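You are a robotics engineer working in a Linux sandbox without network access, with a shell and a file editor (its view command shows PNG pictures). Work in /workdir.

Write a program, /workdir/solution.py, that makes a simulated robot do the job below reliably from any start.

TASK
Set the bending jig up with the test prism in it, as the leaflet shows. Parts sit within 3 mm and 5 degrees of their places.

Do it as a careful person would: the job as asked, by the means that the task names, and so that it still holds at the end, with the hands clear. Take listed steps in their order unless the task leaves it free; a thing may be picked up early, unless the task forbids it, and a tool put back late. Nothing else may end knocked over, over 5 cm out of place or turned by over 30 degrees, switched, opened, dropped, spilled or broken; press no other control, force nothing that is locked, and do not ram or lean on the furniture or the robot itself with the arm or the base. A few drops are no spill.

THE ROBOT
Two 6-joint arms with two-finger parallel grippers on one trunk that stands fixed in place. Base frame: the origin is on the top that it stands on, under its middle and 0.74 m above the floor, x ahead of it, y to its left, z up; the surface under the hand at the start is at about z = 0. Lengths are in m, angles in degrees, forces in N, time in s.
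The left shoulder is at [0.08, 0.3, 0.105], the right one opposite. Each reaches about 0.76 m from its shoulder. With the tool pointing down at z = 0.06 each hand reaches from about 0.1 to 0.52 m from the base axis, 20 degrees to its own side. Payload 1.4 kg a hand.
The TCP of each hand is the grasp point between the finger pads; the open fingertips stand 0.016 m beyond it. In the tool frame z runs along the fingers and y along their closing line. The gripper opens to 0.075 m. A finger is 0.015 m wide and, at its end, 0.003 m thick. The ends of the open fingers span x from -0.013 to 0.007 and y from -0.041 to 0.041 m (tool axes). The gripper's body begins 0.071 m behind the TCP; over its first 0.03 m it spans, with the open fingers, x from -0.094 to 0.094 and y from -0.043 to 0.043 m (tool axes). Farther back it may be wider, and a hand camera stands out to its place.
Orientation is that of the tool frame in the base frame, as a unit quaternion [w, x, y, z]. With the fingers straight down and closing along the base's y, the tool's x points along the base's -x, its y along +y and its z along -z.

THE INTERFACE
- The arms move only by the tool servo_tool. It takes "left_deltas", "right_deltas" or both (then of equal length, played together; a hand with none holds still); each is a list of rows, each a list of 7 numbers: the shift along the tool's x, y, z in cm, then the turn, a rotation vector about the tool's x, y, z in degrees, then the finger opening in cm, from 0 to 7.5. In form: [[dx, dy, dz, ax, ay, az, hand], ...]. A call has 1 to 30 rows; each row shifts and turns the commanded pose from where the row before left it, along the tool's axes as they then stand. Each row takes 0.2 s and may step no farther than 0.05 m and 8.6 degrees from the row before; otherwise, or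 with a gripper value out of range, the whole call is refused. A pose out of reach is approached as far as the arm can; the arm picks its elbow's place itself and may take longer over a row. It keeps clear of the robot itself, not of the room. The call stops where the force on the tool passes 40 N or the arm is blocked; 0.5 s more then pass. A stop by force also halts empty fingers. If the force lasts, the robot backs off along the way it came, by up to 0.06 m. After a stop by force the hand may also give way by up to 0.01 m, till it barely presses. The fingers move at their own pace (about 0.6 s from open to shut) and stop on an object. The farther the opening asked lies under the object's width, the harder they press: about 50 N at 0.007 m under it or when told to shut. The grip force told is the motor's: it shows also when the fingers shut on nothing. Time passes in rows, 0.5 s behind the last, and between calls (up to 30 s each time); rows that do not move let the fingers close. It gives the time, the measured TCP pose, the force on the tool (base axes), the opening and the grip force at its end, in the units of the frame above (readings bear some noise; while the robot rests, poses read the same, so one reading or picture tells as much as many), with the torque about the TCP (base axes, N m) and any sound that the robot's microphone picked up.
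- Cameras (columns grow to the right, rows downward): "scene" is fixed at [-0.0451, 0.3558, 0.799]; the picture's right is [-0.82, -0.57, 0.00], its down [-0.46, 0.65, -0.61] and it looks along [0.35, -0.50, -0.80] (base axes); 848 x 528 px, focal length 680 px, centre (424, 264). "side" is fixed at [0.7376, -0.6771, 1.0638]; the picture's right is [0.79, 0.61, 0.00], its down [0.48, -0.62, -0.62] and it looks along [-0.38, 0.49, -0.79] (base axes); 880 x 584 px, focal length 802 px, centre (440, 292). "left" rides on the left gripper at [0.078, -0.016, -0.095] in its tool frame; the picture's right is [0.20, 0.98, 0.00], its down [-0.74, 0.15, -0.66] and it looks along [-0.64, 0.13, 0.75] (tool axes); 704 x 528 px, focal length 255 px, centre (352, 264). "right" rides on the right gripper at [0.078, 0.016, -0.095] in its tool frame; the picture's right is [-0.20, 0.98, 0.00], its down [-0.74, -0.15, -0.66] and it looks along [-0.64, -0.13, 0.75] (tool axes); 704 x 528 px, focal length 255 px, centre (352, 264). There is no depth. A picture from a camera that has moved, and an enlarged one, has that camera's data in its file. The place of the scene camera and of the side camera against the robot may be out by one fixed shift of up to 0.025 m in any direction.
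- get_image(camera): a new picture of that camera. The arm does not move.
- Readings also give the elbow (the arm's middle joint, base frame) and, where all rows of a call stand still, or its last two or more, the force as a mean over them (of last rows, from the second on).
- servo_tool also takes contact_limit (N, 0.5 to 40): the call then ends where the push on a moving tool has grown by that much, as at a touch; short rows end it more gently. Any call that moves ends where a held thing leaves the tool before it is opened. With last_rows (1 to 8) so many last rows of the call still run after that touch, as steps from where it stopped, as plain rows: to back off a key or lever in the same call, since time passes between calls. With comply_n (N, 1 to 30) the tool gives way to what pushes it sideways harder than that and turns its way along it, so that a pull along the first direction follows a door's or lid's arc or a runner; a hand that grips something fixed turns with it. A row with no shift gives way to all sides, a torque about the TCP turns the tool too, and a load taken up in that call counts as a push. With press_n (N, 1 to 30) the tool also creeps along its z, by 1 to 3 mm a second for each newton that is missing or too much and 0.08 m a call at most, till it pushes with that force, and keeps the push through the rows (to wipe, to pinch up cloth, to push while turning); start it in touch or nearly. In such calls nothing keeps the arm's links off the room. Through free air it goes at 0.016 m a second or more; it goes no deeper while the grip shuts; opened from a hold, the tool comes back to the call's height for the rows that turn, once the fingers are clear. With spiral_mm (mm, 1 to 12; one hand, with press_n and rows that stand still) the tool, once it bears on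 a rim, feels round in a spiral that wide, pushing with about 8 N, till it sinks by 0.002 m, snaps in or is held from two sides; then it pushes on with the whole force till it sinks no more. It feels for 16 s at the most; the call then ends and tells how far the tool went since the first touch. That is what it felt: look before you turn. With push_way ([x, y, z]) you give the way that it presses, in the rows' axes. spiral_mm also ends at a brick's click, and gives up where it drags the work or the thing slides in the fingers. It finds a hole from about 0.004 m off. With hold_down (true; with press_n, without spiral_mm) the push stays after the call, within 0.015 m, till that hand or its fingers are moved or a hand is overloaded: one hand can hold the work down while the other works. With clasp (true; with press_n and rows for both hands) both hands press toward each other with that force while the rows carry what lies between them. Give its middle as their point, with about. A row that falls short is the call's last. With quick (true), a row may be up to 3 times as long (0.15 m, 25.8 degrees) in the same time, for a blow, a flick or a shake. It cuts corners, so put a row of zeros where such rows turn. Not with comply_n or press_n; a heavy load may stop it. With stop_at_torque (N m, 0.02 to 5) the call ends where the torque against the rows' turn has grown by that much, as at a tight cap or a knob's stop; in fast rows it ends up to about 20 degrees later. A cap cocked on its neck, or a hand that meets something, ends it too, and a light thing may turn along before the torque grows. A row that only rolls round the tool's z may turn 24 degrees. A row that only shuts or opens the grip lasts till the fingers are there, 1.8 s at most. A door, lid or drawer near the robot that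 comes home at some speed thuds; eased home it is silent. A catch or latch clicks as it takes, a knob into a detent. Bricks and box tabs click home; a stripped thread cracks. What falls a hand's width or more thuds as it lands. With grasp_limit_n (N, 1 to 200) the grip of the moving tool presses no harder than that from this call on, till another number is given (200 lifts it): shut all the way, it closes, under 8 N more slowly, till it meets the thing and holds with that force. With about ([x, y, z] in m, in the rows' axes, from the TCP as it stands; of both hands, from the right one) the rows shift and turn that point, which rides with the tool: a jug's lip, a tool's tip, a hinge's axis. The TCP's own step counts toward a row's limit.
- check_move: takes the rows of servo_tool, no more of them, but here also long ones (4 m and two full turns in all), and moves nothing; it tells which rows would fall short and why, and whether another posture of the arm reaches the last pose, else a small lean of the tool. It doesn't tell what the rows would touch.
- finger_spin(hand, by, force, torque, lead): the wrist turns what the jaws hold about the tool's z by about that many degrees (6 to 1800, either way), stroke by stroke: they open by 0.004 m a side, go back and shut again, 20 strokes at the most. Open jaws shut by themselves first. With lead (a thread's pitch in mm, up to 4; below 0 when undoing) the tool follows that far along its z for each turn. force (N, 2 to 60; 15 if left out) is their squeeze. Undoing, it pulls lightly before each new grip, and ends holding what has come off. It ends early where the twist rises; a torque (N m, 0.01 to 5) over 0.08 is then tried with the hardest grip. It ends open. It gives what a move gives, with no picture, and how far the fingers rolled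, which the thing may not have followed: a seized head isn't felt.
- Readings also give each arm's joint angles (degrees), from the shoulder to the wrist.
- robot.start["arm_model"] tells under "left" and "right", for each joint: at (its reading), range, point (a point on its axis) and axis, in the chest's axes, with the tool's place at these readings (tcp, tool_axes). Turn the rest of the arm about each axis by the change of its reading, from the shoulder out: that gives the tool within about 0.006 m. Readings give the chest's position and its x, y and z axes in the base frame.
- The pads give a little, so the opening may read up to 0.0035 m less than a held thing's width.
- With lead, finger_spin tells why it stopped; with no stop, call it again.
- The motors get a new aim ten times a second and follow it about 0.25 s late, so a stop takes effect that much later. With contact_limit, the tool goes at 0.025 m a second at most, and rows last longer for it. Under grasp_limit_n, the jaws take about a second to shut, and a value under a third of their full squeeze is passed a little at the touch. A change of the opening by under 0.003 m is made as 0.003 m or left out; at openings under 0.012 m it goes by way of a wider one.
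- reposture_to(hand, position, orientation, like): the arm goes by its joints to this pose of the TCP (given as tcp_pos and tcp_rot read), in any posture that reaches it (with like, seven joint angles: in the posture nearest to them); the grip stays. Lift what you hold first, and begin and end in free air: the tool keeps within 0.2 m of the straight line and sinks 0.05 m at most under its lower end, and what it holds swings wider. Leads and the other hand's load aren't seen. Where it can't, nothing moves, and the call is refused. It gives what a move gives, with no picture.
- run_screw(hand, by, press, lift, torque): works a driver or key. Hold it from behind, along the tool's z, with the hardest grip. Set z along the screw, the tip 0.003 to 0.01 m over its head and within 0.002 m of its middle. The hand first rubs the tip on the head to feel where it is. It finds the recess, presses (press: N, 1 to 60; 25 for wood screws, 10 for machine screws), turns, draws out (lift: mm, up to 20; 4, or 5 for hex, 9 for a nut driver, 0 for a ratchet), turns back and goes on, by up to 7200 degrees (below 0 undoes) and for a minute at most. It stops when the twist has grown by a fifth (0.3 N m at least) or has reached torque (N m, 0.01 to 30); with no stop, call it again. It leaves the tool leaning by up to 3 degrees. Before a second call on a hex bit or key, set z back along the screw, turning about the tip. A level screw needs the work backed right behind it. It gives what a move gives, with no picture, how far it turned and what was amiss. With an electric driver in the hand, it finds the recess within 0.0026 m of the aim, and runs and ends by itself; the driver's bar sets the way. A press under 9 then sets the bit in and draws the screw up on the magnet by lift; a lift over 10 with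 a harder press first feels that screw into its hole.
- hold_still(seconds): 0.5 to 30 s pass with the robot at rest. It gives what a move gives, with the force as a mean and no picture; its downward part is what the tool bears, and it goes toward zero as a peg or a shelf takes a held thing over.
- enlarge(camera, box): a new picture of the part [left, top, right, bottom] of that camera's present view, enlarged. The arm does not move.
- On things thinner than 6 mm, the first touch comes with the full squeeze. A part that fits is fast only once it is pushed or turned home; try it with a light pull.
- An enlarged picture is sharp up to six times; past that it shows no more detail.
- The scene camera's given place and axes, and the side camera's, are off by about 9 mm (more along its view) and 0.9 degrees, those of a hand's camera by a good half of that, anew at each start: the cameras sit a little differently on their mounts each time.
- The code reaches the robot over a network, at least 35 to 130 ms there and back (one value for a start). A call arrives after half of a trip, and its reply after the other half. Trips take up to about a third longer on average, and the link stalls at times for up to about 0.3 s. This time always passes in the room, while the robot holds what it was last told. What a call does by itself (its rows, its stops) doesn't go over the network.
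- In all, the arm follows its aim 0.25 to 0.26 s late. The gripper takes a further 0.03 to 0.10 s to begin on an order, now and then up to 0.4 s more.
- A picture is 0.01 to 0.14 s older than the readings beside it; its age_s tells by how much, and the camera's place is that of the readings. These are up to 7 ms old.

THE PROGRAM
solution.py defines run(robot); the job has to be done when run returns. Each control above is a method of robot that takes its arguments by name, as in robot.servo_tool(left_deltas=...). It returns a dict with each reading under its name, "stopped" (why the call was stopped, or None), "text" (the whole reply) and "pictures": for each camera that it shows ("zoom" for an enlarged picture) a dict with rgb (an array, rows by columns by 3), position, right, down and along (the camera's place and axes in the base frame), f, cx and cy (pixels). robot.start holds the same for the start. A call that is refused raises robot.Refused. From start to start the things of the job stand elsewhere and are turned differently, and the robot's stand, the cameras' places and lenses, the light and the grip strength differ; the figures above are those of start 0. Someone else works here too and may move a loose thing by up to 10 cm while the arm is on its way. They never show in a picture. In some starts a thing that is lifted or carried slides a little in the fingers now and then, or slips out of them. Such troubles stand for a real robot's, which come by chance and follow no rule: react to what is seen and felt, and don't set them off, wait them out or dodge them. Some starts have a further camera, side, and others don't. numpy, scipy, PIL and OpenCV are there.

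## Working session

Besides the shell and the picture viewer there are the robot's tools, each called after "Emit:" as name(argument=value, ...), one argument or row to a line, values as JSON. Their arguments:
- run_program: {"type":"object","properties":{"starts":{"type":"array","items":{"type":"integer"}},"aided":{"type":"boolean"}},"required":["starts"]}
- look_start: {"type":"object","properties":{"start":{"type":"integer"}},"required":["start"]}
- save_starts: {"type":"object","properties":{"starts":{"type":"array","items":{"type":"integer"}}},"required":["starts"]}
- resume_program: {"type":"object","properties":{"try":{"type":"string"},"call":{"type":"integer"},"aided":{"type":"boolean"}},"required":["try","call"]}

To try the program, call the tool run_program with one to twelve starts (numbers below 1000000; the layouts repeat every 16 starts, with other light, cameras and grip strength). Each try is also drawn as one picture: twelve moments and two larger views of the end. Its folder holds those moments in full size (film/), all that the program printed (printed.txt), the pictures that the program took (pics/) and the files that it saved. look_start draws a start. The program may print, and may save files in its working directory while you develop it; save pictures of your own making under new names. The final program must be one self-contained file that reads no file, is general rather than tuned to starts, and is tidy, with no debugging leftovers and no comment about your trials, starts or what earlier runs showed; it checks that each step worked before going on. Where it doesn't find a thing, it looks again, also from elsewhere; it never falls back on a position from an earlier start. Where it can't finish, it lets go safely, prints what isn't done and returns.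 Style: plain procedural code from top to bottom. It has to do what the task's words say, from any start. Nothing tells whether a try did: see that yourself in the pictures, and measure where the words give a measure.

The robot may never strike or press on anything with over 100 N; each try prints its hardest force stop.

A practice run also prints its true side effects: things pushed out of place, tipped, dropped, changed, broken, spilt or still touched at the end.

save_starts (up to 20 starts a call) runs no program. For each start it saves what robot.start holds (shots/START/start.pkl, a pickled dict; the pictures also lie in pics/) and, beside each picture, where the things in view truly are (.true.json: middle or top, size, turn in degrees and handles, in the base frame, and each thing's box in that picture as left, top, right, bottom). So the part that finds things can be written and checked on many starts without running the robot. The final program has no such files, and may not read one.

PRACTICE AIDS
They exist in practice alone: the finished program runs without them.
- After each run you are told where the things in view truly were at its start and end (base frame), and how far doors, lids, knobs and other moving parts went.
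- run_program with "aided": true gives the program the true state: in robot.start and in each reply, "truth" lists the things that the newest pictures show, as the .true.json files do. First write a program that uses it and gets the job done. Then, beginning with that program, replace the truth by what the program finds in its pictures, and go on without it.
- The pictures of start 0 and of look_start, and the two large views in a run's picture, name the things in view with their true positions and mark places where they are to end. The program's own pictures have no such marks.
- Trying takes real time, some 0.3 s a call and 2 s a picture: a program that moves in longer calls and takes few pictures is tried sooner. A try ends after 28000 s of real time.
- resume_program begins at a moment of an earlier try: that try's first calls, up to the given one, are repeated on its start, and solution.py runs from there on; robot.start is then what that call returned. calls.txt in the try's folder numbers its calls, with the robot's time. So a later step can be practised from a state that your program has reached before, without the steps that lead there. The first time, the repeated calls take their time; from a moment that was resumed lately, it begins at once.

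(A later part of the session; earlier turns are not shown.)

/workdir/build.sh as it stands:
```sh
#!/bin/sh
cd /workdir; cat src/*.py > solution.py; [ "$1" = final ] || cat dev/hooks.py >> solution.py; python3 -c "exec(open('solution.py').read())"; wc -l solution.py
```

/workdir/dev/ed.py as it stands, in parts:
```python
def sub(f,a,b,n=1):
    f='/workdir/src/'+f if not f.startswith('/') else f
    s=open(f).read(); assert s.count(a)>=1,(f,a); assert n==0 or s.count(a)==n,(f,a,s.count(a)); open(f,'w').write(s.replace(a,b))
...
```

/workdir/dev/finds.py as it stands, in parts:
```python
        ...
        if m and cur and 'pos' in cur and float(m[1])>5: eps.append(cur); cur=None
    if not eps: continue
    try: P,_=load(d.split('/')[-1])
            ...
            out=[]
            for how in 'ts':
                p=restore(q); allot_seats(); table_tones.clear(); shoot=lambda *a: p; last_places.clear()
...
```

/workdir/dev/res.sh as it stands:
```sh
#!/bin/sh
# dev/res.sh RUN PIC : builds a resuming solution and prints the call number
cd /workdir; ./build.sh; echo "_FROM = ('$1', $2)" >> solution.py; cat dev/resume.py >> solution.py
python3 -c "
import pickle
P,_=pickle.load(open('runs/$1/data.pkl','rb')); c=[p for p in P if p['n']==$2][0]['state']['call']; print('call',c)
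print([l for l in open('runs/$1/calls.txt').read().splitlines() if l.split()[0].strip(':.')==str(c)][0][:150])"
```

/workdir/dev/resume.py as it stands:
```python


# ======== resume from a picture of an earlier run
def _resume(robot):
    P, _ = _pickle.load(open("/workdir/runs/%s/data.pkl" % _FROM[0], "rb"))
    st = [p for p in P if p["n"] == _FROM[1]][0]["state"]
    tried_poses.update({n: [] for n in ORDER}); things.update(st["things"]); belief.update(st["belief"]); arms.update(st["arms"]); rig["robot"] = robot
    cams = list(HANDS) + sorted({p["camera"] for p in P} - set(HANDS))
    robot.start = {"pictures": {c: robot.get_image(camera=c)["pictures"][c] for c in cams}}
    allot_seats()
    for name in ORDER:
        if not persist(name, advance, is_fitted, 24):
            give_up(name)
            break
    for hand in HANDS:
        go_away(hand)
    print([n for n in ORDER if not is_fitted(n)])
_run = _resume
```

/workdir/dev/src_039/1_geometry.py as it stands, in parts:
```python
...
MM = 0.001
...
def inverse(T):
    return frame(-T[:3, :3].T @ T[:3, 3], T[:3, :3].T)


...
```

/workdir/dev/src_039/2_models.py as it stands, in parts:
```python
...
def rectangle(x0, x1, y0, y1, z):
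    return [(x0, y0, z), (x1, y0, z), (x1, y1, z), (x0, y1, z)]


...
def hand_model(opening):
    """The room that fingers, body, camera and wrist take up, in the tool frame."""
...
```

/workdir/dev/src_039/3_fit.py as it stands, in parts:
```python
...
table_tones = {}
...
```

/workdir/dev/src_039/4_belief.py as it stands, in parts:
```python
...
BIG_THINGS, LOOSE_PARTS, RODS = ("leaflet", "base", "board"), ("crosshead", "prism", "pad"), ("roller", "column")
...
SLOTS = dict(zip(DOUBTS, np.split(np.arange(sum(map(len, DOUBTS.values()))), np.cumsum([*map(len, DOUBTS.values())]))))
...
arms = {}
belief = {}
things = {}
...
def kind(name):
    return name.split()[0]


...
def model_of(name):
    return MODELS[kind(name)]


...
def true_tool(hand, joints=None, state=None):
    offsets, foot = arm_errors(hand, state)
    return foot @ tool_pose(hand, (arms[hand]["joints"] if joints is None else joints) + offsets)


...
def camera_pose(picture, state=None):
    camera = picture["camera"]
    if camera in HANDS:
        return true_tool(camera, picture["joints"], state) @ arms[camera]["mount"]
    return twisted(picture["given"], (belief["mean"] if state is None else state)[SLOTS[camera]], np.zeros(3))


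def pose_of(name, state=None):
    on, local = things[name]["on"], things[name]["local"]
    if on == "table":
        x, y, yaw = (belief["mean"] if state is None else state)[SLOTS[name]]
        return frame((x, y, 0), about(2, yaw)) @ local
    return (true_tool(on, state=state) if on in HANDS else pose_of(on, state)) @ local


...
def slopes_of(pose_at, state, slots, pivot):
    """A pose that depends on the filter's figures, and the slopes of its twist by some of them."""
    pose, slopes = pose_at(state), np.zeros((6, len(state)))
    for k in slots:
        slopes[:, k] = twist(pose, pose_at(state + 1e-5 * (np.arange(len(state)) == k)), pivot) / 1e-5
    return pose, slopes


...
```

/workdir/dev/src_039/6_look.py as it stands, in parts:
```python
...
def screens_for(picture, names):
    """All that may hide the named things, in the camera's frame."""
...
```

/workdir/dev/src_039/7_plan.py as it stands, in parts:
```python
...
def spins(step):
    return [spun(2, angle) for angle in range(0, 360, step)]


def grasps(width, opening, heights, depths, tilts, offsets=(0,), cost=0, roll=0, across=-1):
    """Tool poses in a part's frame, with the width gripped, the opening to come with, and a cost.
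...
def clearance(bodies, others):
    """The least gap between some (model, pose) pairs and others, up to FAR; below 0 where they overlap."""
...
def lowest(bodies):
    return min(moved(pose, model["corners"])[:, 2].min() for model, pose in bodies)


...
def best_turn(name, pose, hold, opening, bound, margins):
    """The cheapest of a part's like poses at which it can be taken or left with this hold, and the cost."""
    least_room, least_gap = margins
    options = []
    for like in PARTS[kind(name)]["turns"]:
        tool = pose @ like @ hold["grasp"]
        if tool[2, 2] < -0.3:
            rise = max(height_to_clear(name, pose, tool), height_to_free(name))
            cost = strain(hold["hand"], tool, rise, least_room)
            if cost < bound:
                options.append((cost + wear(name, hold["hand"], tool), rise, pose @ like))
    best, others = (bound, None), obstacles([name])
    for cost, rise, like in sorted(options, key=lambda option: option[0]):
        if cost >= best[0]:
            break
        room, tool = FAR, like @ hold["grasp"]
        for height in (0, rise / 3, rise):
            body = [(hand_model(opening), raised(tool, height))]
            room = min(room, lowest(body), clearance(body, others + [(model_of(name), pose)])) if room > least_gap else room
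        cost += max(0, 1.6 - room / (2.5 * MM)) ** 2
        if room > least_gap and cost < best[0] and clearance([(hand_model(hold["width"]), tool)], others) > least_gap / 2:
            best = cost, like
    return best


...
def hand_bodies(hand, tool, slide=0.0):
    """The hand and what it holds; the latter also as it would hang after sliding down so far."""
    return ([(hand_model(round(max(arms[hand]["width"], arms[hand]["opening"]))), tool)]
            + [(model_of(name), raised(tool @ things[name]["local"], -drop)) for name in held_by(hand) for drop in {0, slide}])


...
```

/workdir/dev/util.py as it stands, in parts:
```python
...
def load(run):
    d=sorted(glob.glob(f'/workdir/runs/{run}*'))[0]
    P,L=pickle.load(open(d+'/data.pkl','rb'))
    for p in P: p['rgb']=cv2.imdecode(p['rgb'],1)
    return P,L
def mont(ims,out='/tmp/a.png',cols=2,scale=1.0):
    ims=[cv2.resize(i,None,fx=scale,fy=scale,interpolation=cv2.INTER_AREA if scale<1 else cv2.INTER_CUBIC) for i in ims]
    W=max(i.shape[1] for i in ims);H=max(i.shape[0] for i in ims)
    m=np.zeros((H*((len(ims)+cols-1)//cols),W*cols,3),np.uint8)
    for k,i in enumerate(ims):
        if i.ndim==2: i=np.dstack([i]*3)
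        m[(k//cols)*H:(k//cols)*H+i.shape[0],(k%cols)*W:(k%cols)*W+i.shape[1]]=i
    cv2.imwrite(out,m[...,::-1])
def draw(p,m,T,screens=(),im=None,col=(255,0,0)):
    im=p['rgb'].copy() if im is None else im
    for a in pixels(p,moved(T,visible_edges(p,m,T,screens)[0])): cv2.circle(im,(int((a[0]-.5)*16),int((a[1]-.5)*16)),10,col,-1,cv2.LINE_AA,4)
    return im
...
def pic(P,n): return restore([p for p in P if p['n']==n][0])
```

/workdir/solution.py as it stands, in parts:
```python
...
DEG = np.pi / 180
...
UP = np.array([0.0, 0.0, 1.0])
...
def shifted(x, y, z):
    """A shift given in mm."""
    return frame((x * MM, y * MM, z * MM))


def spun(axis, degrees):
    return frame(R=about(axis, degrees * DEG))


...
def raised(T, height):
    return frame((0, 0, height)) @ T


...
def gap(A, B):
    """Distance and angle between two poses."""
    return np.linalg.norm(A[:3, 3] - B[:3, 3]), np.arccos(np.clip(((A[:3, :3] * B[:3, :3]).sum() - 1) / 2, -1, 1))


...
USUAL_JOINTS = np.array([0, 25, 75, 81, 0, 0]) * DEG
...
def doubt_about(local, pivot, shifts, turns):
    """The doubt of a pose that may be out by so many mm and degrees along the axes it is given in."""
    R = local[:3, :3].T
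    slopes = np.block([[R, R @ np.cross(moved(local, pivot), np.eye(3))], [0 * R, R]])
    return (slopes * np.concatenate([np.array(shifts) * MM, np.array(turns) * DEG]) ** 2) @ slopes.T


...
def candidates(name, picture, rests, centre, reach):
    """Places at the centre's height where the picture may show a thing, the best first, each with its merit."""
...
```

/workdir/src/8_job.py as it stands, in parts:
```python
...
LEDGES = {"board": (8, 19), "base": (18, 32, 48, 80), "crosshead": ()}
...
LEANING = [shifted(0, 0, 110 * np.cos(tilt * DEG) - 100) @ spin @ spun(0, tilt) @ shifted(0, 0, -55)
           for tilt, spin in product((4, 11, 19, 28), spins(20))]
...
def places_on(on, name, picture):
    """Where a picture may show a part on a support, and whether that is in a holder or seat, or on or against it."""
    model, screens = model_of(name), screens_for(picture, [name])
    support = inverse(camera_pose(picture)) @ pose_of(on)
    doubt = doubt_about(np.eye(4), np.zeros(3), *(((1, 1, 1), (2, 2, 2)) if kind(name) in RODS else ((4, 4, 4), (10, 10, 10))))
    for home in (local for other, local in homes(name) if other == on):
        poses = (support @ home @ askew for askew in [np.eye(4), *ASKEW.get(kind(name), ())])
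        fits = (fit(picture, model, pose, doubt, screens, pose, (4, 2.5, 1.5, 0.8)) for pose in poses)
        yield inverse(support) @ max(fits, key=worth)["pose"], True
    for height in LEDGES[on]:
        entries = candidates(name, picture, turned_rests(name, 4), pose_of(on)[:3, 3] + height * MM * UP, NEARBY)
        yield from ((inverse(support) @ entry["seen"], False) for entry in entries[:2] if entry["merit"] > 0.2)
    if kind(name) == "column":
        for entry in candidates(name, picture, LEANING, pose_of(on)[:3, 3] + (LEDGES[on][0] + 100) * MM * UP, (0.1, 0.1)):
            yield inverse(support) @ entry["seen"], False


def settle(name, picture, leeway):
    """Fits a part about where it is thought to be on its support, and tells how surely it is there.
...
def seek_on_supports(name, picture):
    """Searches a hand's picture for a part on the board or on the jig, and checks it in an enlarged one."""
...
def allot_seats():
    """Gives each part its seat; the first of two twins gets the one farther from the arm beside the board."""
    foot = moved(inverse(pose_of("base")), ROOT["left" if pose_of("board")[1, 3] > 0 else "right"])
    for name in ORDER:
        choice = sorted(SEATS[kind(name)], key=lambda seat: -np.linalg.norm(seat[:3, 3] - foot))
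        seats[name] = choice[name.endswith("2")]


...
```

```bash
cd /workdir && sed -e "s/    if not eps: continue/    eps=[e for e in eps if e['name'].startswith('column')]\n    if not eps: continue/" -e "s/for how in 'ts'/for how in 's'/" dev/finds.py > dev/finds2.py; (timeout 570 python3 dev/finds2.py '039*' '037*' '032*' > /tmp/c1.txt 2>&1 & timeout 570 python3 dev/finds2.py '031*' '030*' '028*' > /tmp/c2.txt 2>&1 & wait); cat /tmp/c1.txt /tmp/c2.txt | awk '{print $4,$5}' | sort | uniq -c; grep BAD /tmp/c1.txt /tmp/c2.txt; dev/res.sh 039_start234 39
```

```text
      1 base BAD
      3 base ok
      2 board -
      6 board ok
     31 table -
      6 table BAD
      1 table ok
/tmp/c1.txt:032_start217 85 column2 table BAD
/tmp/c1.txt:037_start226 53 column2 table BAD
/tmp/c1.txt:039_start235 61 column2 table BAD
/tmp/c1.txt:039_start239 81 column2 table BAD
/tmp/c2.txt:031_start203 54 column2 base BAD
/tmp/c2.txt:031_start204 77 column2 table BAD
/tmp/c2.txt:031_start204 80 column2 table BAD
2059 solution.py
call 109
109 241.7 s get_image
```

```bash
cd /workdir && cat > /tmp/t.py <<'EOF'
exec(open('/workdir/dev/util.py').read())
ims=[]
for run,k in (('032_start217',85),('037_start226',53),('039_start235',61),('039_start239',81),('031_start203',54),('031_start204',77),('031_start204',80)):
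    P,_=load(run); n='column 2'; p=pic(P,k); allot_seats(); table_tones.clear(); shoot=lambda *a: p
    ok=seek_on_supports(n,p)
    if ok:
        m=settle(n,p,0.4)
        print(run,k,things[n]['on'],round(m,2),pose_of(n)[:3,3]/MM,pose_of(n)[:3,2]); ims.append(draw(p,model_of(n),inverse(camera_pose(p))@pose_of(n),screens_for(p,[n])))
mont(ims,'/tmp/a.png',4,0.6)
EOF
python3 /tmp/t.py
```

```text
032_start217 85 board 0.57 [ 421.69 -294.76   17.26] [-0.99 -0.16 -0.07]
037_start226 53 board 0.61 [ 432.34 -244.66   11.85] [-0.06 -1.    0.02]
039_start235 61 base 0.59 [212.22  27.26  76.9 ] [-0.08 -0.19  0.98]
039_start239 81 base 0.57 [203.43  80.36  65.73] [-0.26  0.38  0.89]
031_start203 54 base 0.7 [215.94  46.63  78.21] [-0.02 -0.11  0.99]
031_start204 77 board 0.63 [ 419.22 -129.02   14.76] [ 0.01 -1.    0.03]
031_start204 80 board 0.54 [ 453.74 -126.09   55.86] [-0.3  -0.09  0.95]
```

View /tmp/a.png

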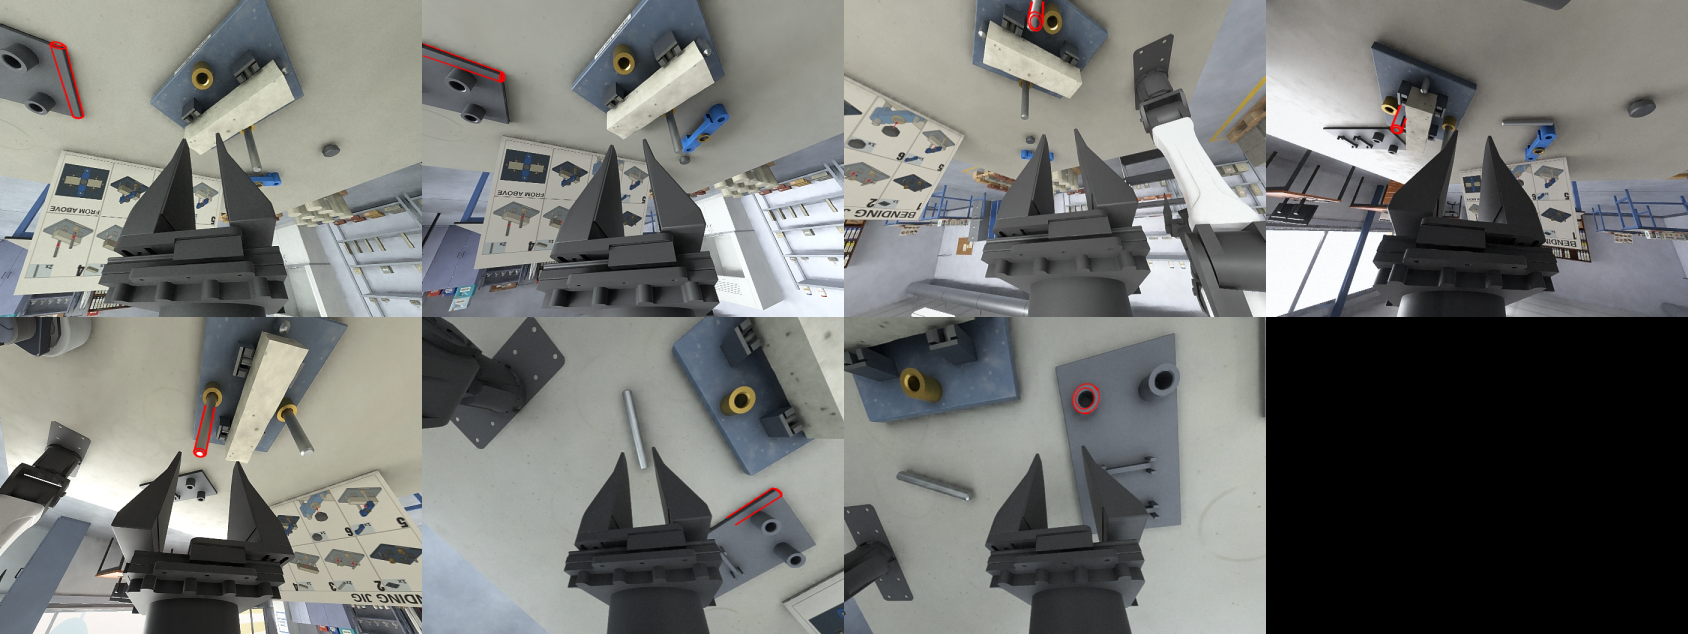

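Emit:
resume_program(
  try="039_start234",
  call=109,
)

```text
start 234: the program ran to its end; ended at 468 s after 107 calls; force stops 0; side effects: none; picture: runs/040_start234/film.png
truly, at the start (base frame, m): bending jig base middle [0.398, -0.096, 0.026], turned 4.0 degrees; support roller middle [0.465, -0.376, 0.021], turned -65.0 degrees; guide column middle [0.4, -0.316, 0.063], turned -68.0 degrees; support roller middle [0.488, -0.426, 0.021], turned -65.0 degrees; guide column middle [0.463, -0.289, 0.063], turned -65.0 degrees; test prism middle [0.234, 0.153, 0.02], turned -141.0 degrees; crosshead middle [0.432, 0.108, 0.019], turned -88.0 degrees; pressure pad middle [0.569, 0.319, 0.011], turned 170.0 degrees; jig parts board middle [0.457, -0.358, 0.016], turned -65.0 degrees; leaflet middle [0.73, -0.08, 0.133], turned -90.0 degrees
truly, at the end (base frame, m): bending jig base middle [0.398, -0.096, 0.026], turned 4.0 degrees; guide column middle [0.403, -0.154, 0.073], turned -39.0 degrees; guide column middle [0.394, -0.038, 0.073], turned 57.0 degrees; test prism middle [0.398, -0.096, 0.06], turned -176.0 degrees; crosshead middle [0.399, -0.095, 0.099], turned 4.0 degrees; pressure pad middle [0.399, -0.096, 0.122], turned 118.0 degrees
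[]
```

```bash
cd /workdir && ./build.sh final && awk 'length>122 {print FILENAME": "FNR": "length": "$0}' src/*.py
```

```text
1978 solution.py
src/2_models.py: 229: 124:     add_hull(model, rectangle(-94, 76, -45, 45, -71) + rectangle(-94, 98, -48, 48, -95) + rectangle(-94, 98, -50, 50, -125))
src/3_fit.py: 255: 125:             values = cv2.remap(answers, u + channels[:, None] * width, v, cv2.INTER_NEAREST, borderMode=cv2.BORDER_REPLICATE)
src/4_belief.py: 100: 127:         slopes = slopes_of(lambda state: true_tool(hand, USUAL_JOINTS, state), belief["mean"], SLOTS[hand], np.zeros(3))[1][:3]
src/7_plan.py: 40: 124:               shifted(0, 0, 19.5) @ spun(0, side), grasps(39, 52, (0,), (10.5,), range(-20, 41, 10), cost=abs(side) / 11))],
src/7_plan.py: 147: 124:             room = min(room, lowest(body), clearance(body, others + [(model_of(name), pose)])) if room > least_gap else room
src/7_plan.py: 237: 127:             + [(model_of(name), raised(tool @ things[name]["local"], -drop)) for name in held_by(hand) for drop in {0, slide}])
src/7_plan.py: 255: 124:                 if lowest(bodies) < floor - slide or clearance(bodies, low) < spare or clearance(bodies, tall) < tall_spare:
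src/8_job.py: 12: 130: ASKEW = {"column": [shifted(0, 0, -44) @ spin @ spun(0, tilt) @ shifted(0, 0, 44) for tilt, spin in product((4.5, 9), spins(15))],
src/8_job.py: 55: 127:     doubt = doubt_about(np.eye(4), np.zeros(3), *(((1, 1, 1), (2, 2, 2)) if kind(name) in RODS else ((4, 4, 4), (10, 10, 10))))
src/8_job.py: 172: 124:     """Whether a part has been seen in its seat. An empty seat may pass for a roller, so a hand must have put that there."""
src/8_job.py: 175: 127:             and gap(seat, thing["local"])[0] < 2.7 * MM and abs(seat[:3, axis] @ thing["local"][:3, axis]) > np.cos(4.5 * DEG))
```

```bash
cd /workdir && cat > /tmp/e.py <<'EOF'
exec(open('/workdir/dev/ed.py').read())
sub("2_models.py", '''rectangle(-94, 98, -48, 48, -95) + rectangle(-94, 98, -50, 50, -125))''', '''rectangle(-94, 98, -48, 48, -95)
             + rectangle(-94, 98, -50, 50, -125))''')
sub("3_fit.py", '''            values = cv2.remap(answers, u + channels[:, None] * width, v, cv2.INTER_NEAREST, borderMode=cv2.BORDER_REPLICATE)
''', '''            u += channels[:, None] * width
            values = cv2.remap(answers, u, v, cv2.INTER_NEAREST, borderMode=cv2.BORDER_REPLICATE)
''')
sub("4_belief.py", '''        slopes = slopes_of(lambda state: true_tool(hand, USUAL_JOINTS, state), belief["mean"], SLOTS[hand], np.zeros(3))[1][:3]
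''', '''        slopes = slopes_of(lambda state: true_tool(hand, USUAL_JOINTS, state),
                           belief["mean"], SLOTS[hand], np.zeros(3))[1][:3]
''')
sub("7_plan.py", '''              shifted(0, 0, 19.5) @ spun(0, side), grasps(39, 52, (0,), (10.5,), range(-20, 41, 10), cost=abs(side) / 11))],
''', '''              shifted(0, 0, 19.5) @ spun(0, side),
              grasps(39, 52, (0,), (10.5,), range(-20, 41, 10), cost=abs(side) / 11))],
''')
sub("7_plan.py", '''            body = [(hand_model(opening), raised(tool, height))]
            room = min(room, lowest(body), clearance(body, others + [(model_of(name), pose)])) if room > least_gap else room
''', '''            if room > least_gap:
                body = [(hand_model(opening), raised(tool, height))]
                room = min(room, lowest(body), clearance(body, others + [(model_of(name), pose)]))
''')
sub("7_plan.py", '''    return ([(hand_model(round(max(arms[hand]["width"], arms[hand]["opening"]))), tool)]
            + [(model_of(name), raised(tool @ things[name]["local"], -drop)) for name in held_by(hand) for drop in {0, slide}])
''', '''    loads = [(model_of(name), raised(tool @ things[name]["local"], -drop))
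             for name in held_by(hand) for drop in {0, slide}]
    return [(hand_model(round(max(arms[hand]["width"], arms[hand]["opening"]))), tool)] + loads
''')
sub("7_plan.py", '''                if lowest(bodies) < floor - slide or clearance(bodies, low) < spare or clearance(bodies, tall) < tall_spare:
''', '''                if (lowest(bodies) < floor - slide or clearance(bodies, low) < spare
                        or clearance(bodies, tall) < tall_spare):
''')
sub("8_job.py", '''ASKEW = {"column": [shifted(0, 0, -44) @ spin @ spun(0, tilt) @ shifted(0, 0, 44) for tilt, spin in product((4.5, 9), spins(15))],
''', '''ASKEW = {"column": [shifted(0, 0, -44) @ spin @ spun(0, tilt) @ shifted(0, 0, 44)
                    for tilt, spin in product((4.5, 9), spins(15))],
''')
sub("8_job.py", '''    doubt = doubt_about(np.eye(4), np.zeros(3), *(((1, 1, 1), (2, 2, 2)) if kind(name) in RODS else ((4, 4, 4), (10, 10, 10))))
''', '''    shift, tilt = (1, 2) if kind(name) in RODS else (4, 10)
    doubt = doubt_about(np.eye(4), np.zeros(3), [shift] * 3, [tilt] * 3)
''')
sub("8_job.py", '''        for entry in candidates(name, picture, LEANING, pose_of(on)[:3, 3] + (LEDGES[on][0] + 100) * MM * UP, (0.1, 0.1)):
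''', '''        top = pose_of(on)[:3, 3] + (LEDGES[on][0] + 100) * MM * UP
        for entry in candidates(name, picture, LEANING, top, (0.1, 0.1)):
''')
sub("8_job.py", '''    """Whether a part has been seen in its seat. An empty seat may pass for a roller, so a hand must have put that there."""
''', '''    """Whether a part has been seen in its seat.

    An empty seat may pass for a roller, so a roller counts only if a hand has put it there.
    """
''')
sub("8_job.py", '''            and gap(seat, thing["local"])[0] < 2.7 * MM and abs(seat[:3, axis] @ thing["local"][:3, axis]) > np.cos(4.5 * DEG))
''', '''            and gap(seat, thing["local"])[0] < 2.7 * MM
            and abs(seat[:3, axis] @ thing["local"][:3, axis]) > np.cos(4.5 * DEG))
''')
EOF
python3 /tmp/e.py && ./build.sh final && cp -r src dev/src_041 && cp solution.py dev/final_041.py && tail -5 solution.py
```

```text
1992 solution.py
        print(f"Stopping, as {mishap}.")
    for hand in HANDS:
        go_away(hand)
    missing = [name for name in ORDER if not is_fitted(name)]
    print("Not fitted: " + ", ".join(missing) + "." if missing else "The jig is set up.")
```

Emit:
run_program(
  starts=[240,241,242,243,244,245,246,247,248,249],
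)

```text
start 240: the program ran to its end; ended at 409 s after 194 calls; force stops 0; side effects: none; picture: runs/041_start240/film.png
truly, at the start (base frame, m): bending jig base middle [0.227, -0.064, 0.026], turned 105.0 degrees; support roller middle [0.241, -0.365, 0.021], turned -124.0 degrees; guide column middle [0.257, -0.279, 0.063], turned -124.0 degrees; support roller middle [0.21, -0.41, 0.021], turned -124.0 degrees; guide column middle [0.315, -0.318, 0.063], turned -124.0 degrees; test prism middle [0.389, 0.035, 0.02], turned 74.0 degrees; crosshead middle [0.493, 0.097, 0.019], turned 174.0 degrees; pressure pad middle [0.205, 0.231, 0.011], turned 174.0 degrees; jig parts board middle [0.252, -0.348, 0.016], turned -124.0 degrees; leaflet middle [0.676, -0.071, 0.133], turned -91.0 degrees
truly, at the end (base frame, m): bending jig base middle [0.227, -0.064, 0.026], turned 105.0 degrees; support roller middle [0.214, -0.015, 0.035], turned -75.0 degrees; guide column middle [0.171, -0.078, 0.073], turned -66.0 degrees; support roller middle [0.239, -0.113, 0.035], turned -75.0 degrees; guide column middle [0.283, -0.049, 0.073], turned -75.0 degrees; test prism middle [0.226, -0.063, 0.06], turned 104.0 degrees; crosshead middle [0.227, -0.064, 0.099], turned 105.0 degrees; pressure pad middle [0.227, -0.064, 0.122], turned 94.0 degrees; jig parts board middle [0.252, -0.348, 0.016], turned -124.0 degrees
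The jig is set up.

start 241: the program ran to its end; ended at 457 s after 201 calls; force stops 0; side effects: none; picture: runs/041_start241/film.png
truly, at the start (base frame, m): bending jig base middle [0.342, -0.003, 0.026], turned 30.0 degrees; support roller middle [0.425, -0.31, 0.021], turned -114.0 degrees; guide column middle [0.426, -0.223, 0.063], turned -114.0 degrees; support roller middle [0.403, -0.361, 0.021], turned -114.0 degrees; guide column middle [0.49, -0.251, 0.063], turned -114.0 degrees; test prism middle [0.356, 0.369, 0.02], turned 127.0 degrees; crosshead middle [0.503, 0.256, 0.019], turned 177.0 degrees; pressure pad middle [0.15, 0.08, 0.011], turned 132.0 degrees; jig parts board middle [0.434, -0.292, 0.016], turned -114.0 degrees; leaflet middle [0.694, -0.032, 0.133], turned -88.0 degrees
truly, at the end (base frame, m): bending jig base middle [0.342, -0.003, 0.026], turned 30.0 degrees; support roller middle [0.386, 0.023, 0.035], turned 30.0 degrees; guide column middle [0.371, -0.053, 0.073], turned -90.0 degrees; support roller middle [0.298, -0.027, 0.035], turned 30.0 degrees; guide column middle [0.313, 0.047, 0.073], turned -60.0 degrees; test prism middle [0.342, -0.003, 0.06], turned -151.0 degrees; crosshead middle [0.342, -0.002, 0.099], turned -150.0 degrees; pressure pad middle [0.342, -0.002, 0.122], turned 92.0 degrees
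The jig is set up.

start 242: the program ran to its end; ended at 620 s after 266 calls; force stops 0; side effects: none; picture: runs/041_start242/film.png
truly, at the start (base frame, m): bending jig base middle [0.345, 0.016, 0.026], turned -21.0 degrees; support roller middle [0.49, -0.319, 0.021], turned -92.0 degrees; guide column middle [0.458, -0.238, 0.063], turned -92.0 degrees; support roller middle [0.488, -0.374, 0.021], turned -92.0 degrees; guide column middle [0.528, -0.241, 0.063], turned -92.0 degrees; test prism middle [0.342, 0.309, 0.02], turned 0.0 degrees; crosshead middle [0.4, 0.207, 0.019], turned 101.0 degrees; pressure pad middle [0.531, 0.28, 0.011], turned 21.0 degrees; jig parts board middle [0.491, -0.299, 0.016], turned -92.0 degrees; leaflet middle [0.7, -0.005, 0.133], turned -89.0 degrees
truly, at the end (base frame, m): bending jig base middle [0.345, 0.016, 0.026], turned -21.0 degrees; support roller middle [0.392, -0.001, 0.035], turned -21.0 degrees; guide column middle [0.324, -0.038, 0.073], turned -61.0 degrees; support roller middle [0.298, 0.034, 0.035], turned -21.0 degrees; guide column middle [0.366, 0.07, 0.073], turned -51.0 degrees; test prism middle [0.346, 0.017, 0.06], turned -21.0 degrees; crosshead middle [0.345, 0.017, 0.099], turned -21.0 degrees; pressure pad middle [0.345, 0.017, 0.122], turned -19.0 degrees
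Trying again, as the base was not seen where it had been.
Trying again, as the base was not seen where it had been.
Trying again, as the base was not seen where it had been.
The jig is set up.

start 243: the program ran to its end; ended at 512 s after 233 calls; force stops 0; side effects: none; picture: runs/041_start243/film.png
truly, at the start (base frame, m): bending jig base middle [0.323, -0.036, 0.026], turned -68.0 degrees; support roller middle [0.426, -0.378, 0.021], turned -102.0 degrees; guide column middle [0.408, -0.293, 0.063], turned -102.0 degrees; support roller middle [0.415, -0.432, 0.021], turned -102.0 degrees; guide column middle [0.477, -0.307, 0.063], turned -102.0 degrees; test prism middle [0.284, 0.299, 0.02], turned 31.0 degrees; crosshead middle [0.472, 0.345, 0.019], turned 119.0 degrees; pressure pad middle [0.582, 0.196, 0.011], turned 105.0 degrees; jig parts board middle [0.43, -0.358, 0.016], turned -102.0 degrees; leaflet middle [0.649, -0.137, 0.133], turned -95.0 degrees
truly, at the end (base frame, m): bending jig base middle [0.323, -0.036, 0.026], turned -68.0 degrees; support roller middle [0.304, 0.011, 0.035], turned -67.0 degrees; guide column middle [0.269, -0.058, 0.073], turned -48.0 degrees; support roller middle [0.341, -0.083, 0.035], turned -68.0 degrees; guide column middle [0.377, -0.014, 0.073], turned -58.0 degrees; test prism middle [0.324, -0.034, 0.06], turned -68.0 degrees; crosshead middle [0.323, -0.036, 0.099], turned 112.0 degrees; pressure pad middle [0.324, -0.036, 0.122], turned 119.0 degrees
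The jig is set up.

start 244: the program ran to its end; ended at 568 s after 251 calls; force stops 0; side effects: none; picture: runs/041_start244/film.png
truly, at the start (base frame, m): bending jig base middle [0.49, 0.105, 0.026], turned -92.0 degrees; support roller middle [0.345, -0.3, 0.021], turned -80.0 degrees; guide column middle [0.297, -0.227, 0.063], turned -80.0 degrees; support roller middle [0.354, -0.354, 0.021], turned -80.0 degrees; guide column middle [0.366, -0.215, 0.063], turned -80.0 degrees; test prism middle [0.335, 0.127, 0.02], turned -103.0 degrees; crosshead middle [0.311, -0.048, 0.019], turned 159.0 degrees; pressure pad middle [0.299, 0.281, 0.011], turned 63.0 degrees; jig parts board middle [0.342, -0.28, 0.016], turned -80.0 degrees; leaflet middle [0.731, 0.001, 0.133], turned -88.0 degrees
truly, at the end (base frame, m): bending jig base middle [0.49, 0.105, 0.026], turned -92.0 degrees; support roller middle [0.491, 0.156, 0.035], turned -92.0 degrees; guide column middle [0.432, 0.107, 0.073], turned -52.0 degrees; support roller middle [0.489, 0.054, 0.035], turned -92.0 degrees; guide column middle [0.548, 0.103, 0.073], turned -32.0 degrees; test prism middle [0.49, 0.104, 0.06], turned 88.0 degrees; crosshead middle [0.49, 0.106, 0.099], turned -92.0 degrees; pressure pad middle [0.491, 0.106, 0.122], turned 48.0 degrees
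Trying again, as the fingers don't get to the column 1.
The jig is set up.

start 245: the program ran to its end; ended at 424 s after 191 calls; force stops 0; side effects: none; picture: runs/041_start245/film.png
truly, at the start (base frame, m): bending jig base middle [0.245, -0.071, 0.026], turned 178.0 degrees; support roller middle [0.29, -0.402, 0.021], turned -76.0 degrees; guide column middle [0.237, -0.333, 0.063], turned -76.0 degrees; support roller middle [0.304, -0.456, 0.021], turned -76.0 degrees; guide column middle [0.305, -0.316, 0.063], turned -77.0 degrees; test prism middle [0.151, 0.121, 0.02], turned 117.0 degrees; crosshead middle [0.358, 0.154, 0.019], turned -115.0 degrees; pressure pad middle [0.435, 0.252, 0.011], turned 75.0 degrees; jig parts board middle [0.286, -0.383, 0.016], turned -76.0 degrees; leaflet middle [0.582, -0.169, 0.133], turned -78.0 degrees
truly, at the end (base frame, m): bending jig base middle [0.245, -0.071, 0.026], turned 178.0 degrees; support roller middle [0.295, -0.073, 0.035], turned -2.0 degrees; guide column middle [0.243, -0.129, 0.073], turned -22.0 degrees; support roller middle [0.195, -0.069, 0.035], turned -2.0 degrees; guide column middle [0.247, -0.013, 0.073], turned -13.0 degrees; test prism middle [0.245, -0.071, 0.06], turned -2.0 degrees; crosshead middle [0.245, -0.071, 0.099], turned 178.0 degrees; pressure pad middle [0.246, -0.072, 0.122], turned 16.0 degrees; jig parts board middle [0.286, -0.383, 0.016], turned -76.0 degrees
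The jig is set up.

start 246: the program ran to its end; ended at 428 s after 185 calls; force stops 0; side effects: none; picture: runs/041_start246/film.png
truly, at the start (base frame, m): bending jig base middle [0.406, -0.002, 0.026], turned 21.0 degrees; support roller middle [0.36, -0.279, 0.021], turned -80.0 degrees; guide column middle [0.311, -0.207, 0.063], turned -80.0 degrees; support roller middle [0.37, -0.333, 0.021], turned -80.0 degrees; guide column middle [0.38, -0.194, 0.063], turned -80.0 degrees; test prism middle [0.37, 0.363, 0.02], turned 4.0 degrees; crosshead middle [0.182, 0.049, 0.019], turned -30.0 degrees; pressure pad middle [0.49, 0.21, 0.011], turned -90.0 degrees; jig parts board middle [0.356, -0.26, 0.016], turned -80.0 degrees; leaflet middle [0.676, 0.064, 0.133], turned -92.0 degrees
truly, at the end (base frame, m): bending jig base middle [0.406, -0.002, 0.026], turned 21.0 degrees; support roller middle [0.453, 0.016, 0.035], turned -159.0 degrees; guide column middle [0.427, -0.056, 0.073], turned -69.0 degrees; support roller middle [0.359, -0.02, 0.035], turned 21.0 degrees; guide column middle [0.385, 0.052, 0.073], turned -49.0 degrees; test prism middle [0.406, -0.002, 0.06], turned -160.0 degrees; crosshead middle [0.406, -0.001, 0.099], turned 21.0 degrees; pressure pad middle [0.407, -0.001, 0.122], turned -111.0 degrees
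The jig is set up.

start 247: the program ran to its end; ended at 458 s after 204 calls; force stops 0; side effects: none; picture: runs/041_start247/film.png
truly, at the start (base frame, m): bending jig base middle [0.208, -0.014, 0.026], turned 36.0 degrees; support roller middle [0.384, -0.299, 0.021], turned -84.0 degrees; guide column middle [0.342, -0.223, 0.063], turned -84.0 degrees; support roller middle [0.389, -0.354, 0.021], turned -84.0 degrees; guide column middle [0.411, -0.216, 0.063], turned -84.0 degrees; test prism middle [0.229, 0.361, 0.02], turned -5.0 degrees; crosshead middle [0.398, 0.261, 0.019], turned -42.0 degrees; pressure pad middle [0.356, 0.146, 0.011], turned 89.0 degrees; jig parts board middle [0.382, -0.279, 0.016], turned -84.0 degrees; leaflet middle [0.624, -0.059, 0.133], turned -101.0 degrees
truly, at the end (base frame, m): bending jig base middle [0.208, -0.014, 0.026], turned 36.0 degrees; support roller middle [0.248, 0.015, 0.035], turned 36.0 degrees; guide column middle [0.243, -0.061, 0.073], turned -44.0 degrees; support roller middle [0.167, -0.043, 0.035], turned 36.0 degrees; guide column middle [0.174, 0.033, 0.073], turned -24.0 degrees; test prism middle [0.209, -0.013, 0.06], turned -144.0 degrees; crosshead middle [0.209, -0.013, 0.099], turned -144.0 degrees; pressure pad middle [0.209, -0.013, 0.122], turned 49.0 degrees
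The jig is set up.

start 248: the program ran to its end; ended at 647 s after 291 calls; force stops 0; side effects: none; picture: runs/041_start248/film.png
truly, at the start (base frame, m): bending jig base middle [0.45, 0.119, 0.026], turned -33.0 degrees; support roller middle [0.292, -0.227, 0.021], turned -117.0 degrees; guide column middle [0.298, -0.139, 0.063], turned -117.0 degrees; support roller middle [0.267, -0.275, 0.021], turned -117.0 degrees; guide column middle [0.36, -0.172, 0.063], turned -117.0 degrees; test prism middle [0.146, 0.152, 0.02], turned -88.0 degrees; crosshead middle [0.395, 0.298, 0.019], turned 90.0 degrees; pressure pad middle [0.577, 0.281, 0.011], turned 78.0 degrees; jig parts board middle [0.301, -0.209, 0.016], turned -117.0 degrees; leaflet middle [0.696, -0.001, 0.133], turned -89.0 degrees
truly, at the end (base frame, m): bending jig base middle [0.45, 0.119, 0.026], turned -33.0 degrees; support roller middle [0.492, 0.093, 0.035], turned -33.0 degrees; guide column middle [0.418, 0.071, 0.073], turned -129.0 degrees; support roller middle [0.409, 0.147, 0.035], turned -34.0 degrees; guide column middle [0.482, 0.168, 0.073], turned -73.0 degrees; test prism middle [0.45, 0.119, 0.06], turned -33.0 degrees; crosshead middle [0.45, 0.119, 0.099], turned 147.0 degrees; pressure pad middle [0.45, 0.12, 0.122], turned 63.0 degrees
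Trying again, as the left arm was stopped: stopped in row 5 (left hand): the held thing left the tool; the commanded pose is now the measured one.
Trying again, as the prism is not where it should be.
Trying again, as the right arm was stopped: stopped in row 5 (right hand): the held thing left the tool; the commanded pose is now the measured one.
The jig is set up.

start 249: the program ran to its end; ended at 449 s after 197 calls; force stops 0; side effects: none; picture: runs/041_start249/film.png
truly, at the start (base frame, m): bending jig base middle [0.325, -0.077, 0.026], turned -19.0 degrees; support roller middle [0.451, -0.417, 0.021], turned -83.0 degrees; guide column middle [0.407, -0.342, 0.063], turned -83.0 degrees; support roller middle [0.458, -0.471, 0.021], turned -83.0 degrees; guide column middle [0.476, -0.333, 0.063], turned -83.0 degrees; test prism middle [0.196, 0.155, 0.02], turned -7.0 degrees; crosshead middle [0.5, 0.16, 0.019], turned 27.0 degrees; pressure pad middle [0.314, 0.227, 0.011], turned 129.0 degrees; jig parts board middle [0.449, -0.397, 0.016], turned -83.0 degrees
truly, at the end (base frame, m): bending jig base middle [0.325, -0.077, 0.026], turned -19.0 degrees; support roller middle [0.373, -0.093, 0.035], turned -19.0 degrees; guide column middle [0.306, -0.132, 0.073], turned -38.0 degrees; support roller middle [0.277, -0.06, 0.035], turned -19.0 degrees; guide column middle [0.344, -0.022, 0.073], turned -28.0 degrees; test prism middle [0.326, -0.077, 0.06], turned -19.0 degrees; crosshead middle [0.325, -0.077, 0.099], turned -19.0 degrees; pressure pad middle [0.325, -0.077, 0.122], turned 103.0 degrees
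Trying again, as the crosshead is not where it should be.
The jig is set up.
```

```bash
cd /workdir; wc -l solution.py; cmp solution.py dev/final_041.py && echo same; python -c "import ast;ast.parse(open('solution.py').read());print('ok')"; grep -nE "open\(|pickle|truth|imwrite|\.save\(|np\.load" solution.py | head; ls runs | tail -12; ls runs/041_start248; cat runs/041_start248/printed.txt | tail -40
```

```text
1992 solution.py
same
ok
039_start239
040_start234
041_start240
041_start241
041_start242
041_start243
041_start244
041_start245
041_start246
041_start247
041_start248
041_start249
calls.txt
film
film.png
pics
printed.txt
solution.py
Trying again, as the left arm was stopped: stopped in row 5 (left hand): the held thing left the tool; the commanded pose is now the measured one.
Trying again, as the prism is not where it should be.
Trying again, as the right arm was stopped: stopped in row 5 (right hand): the held thing left the tool; the commanded pose is now the measured one.
The jig is set up.
```

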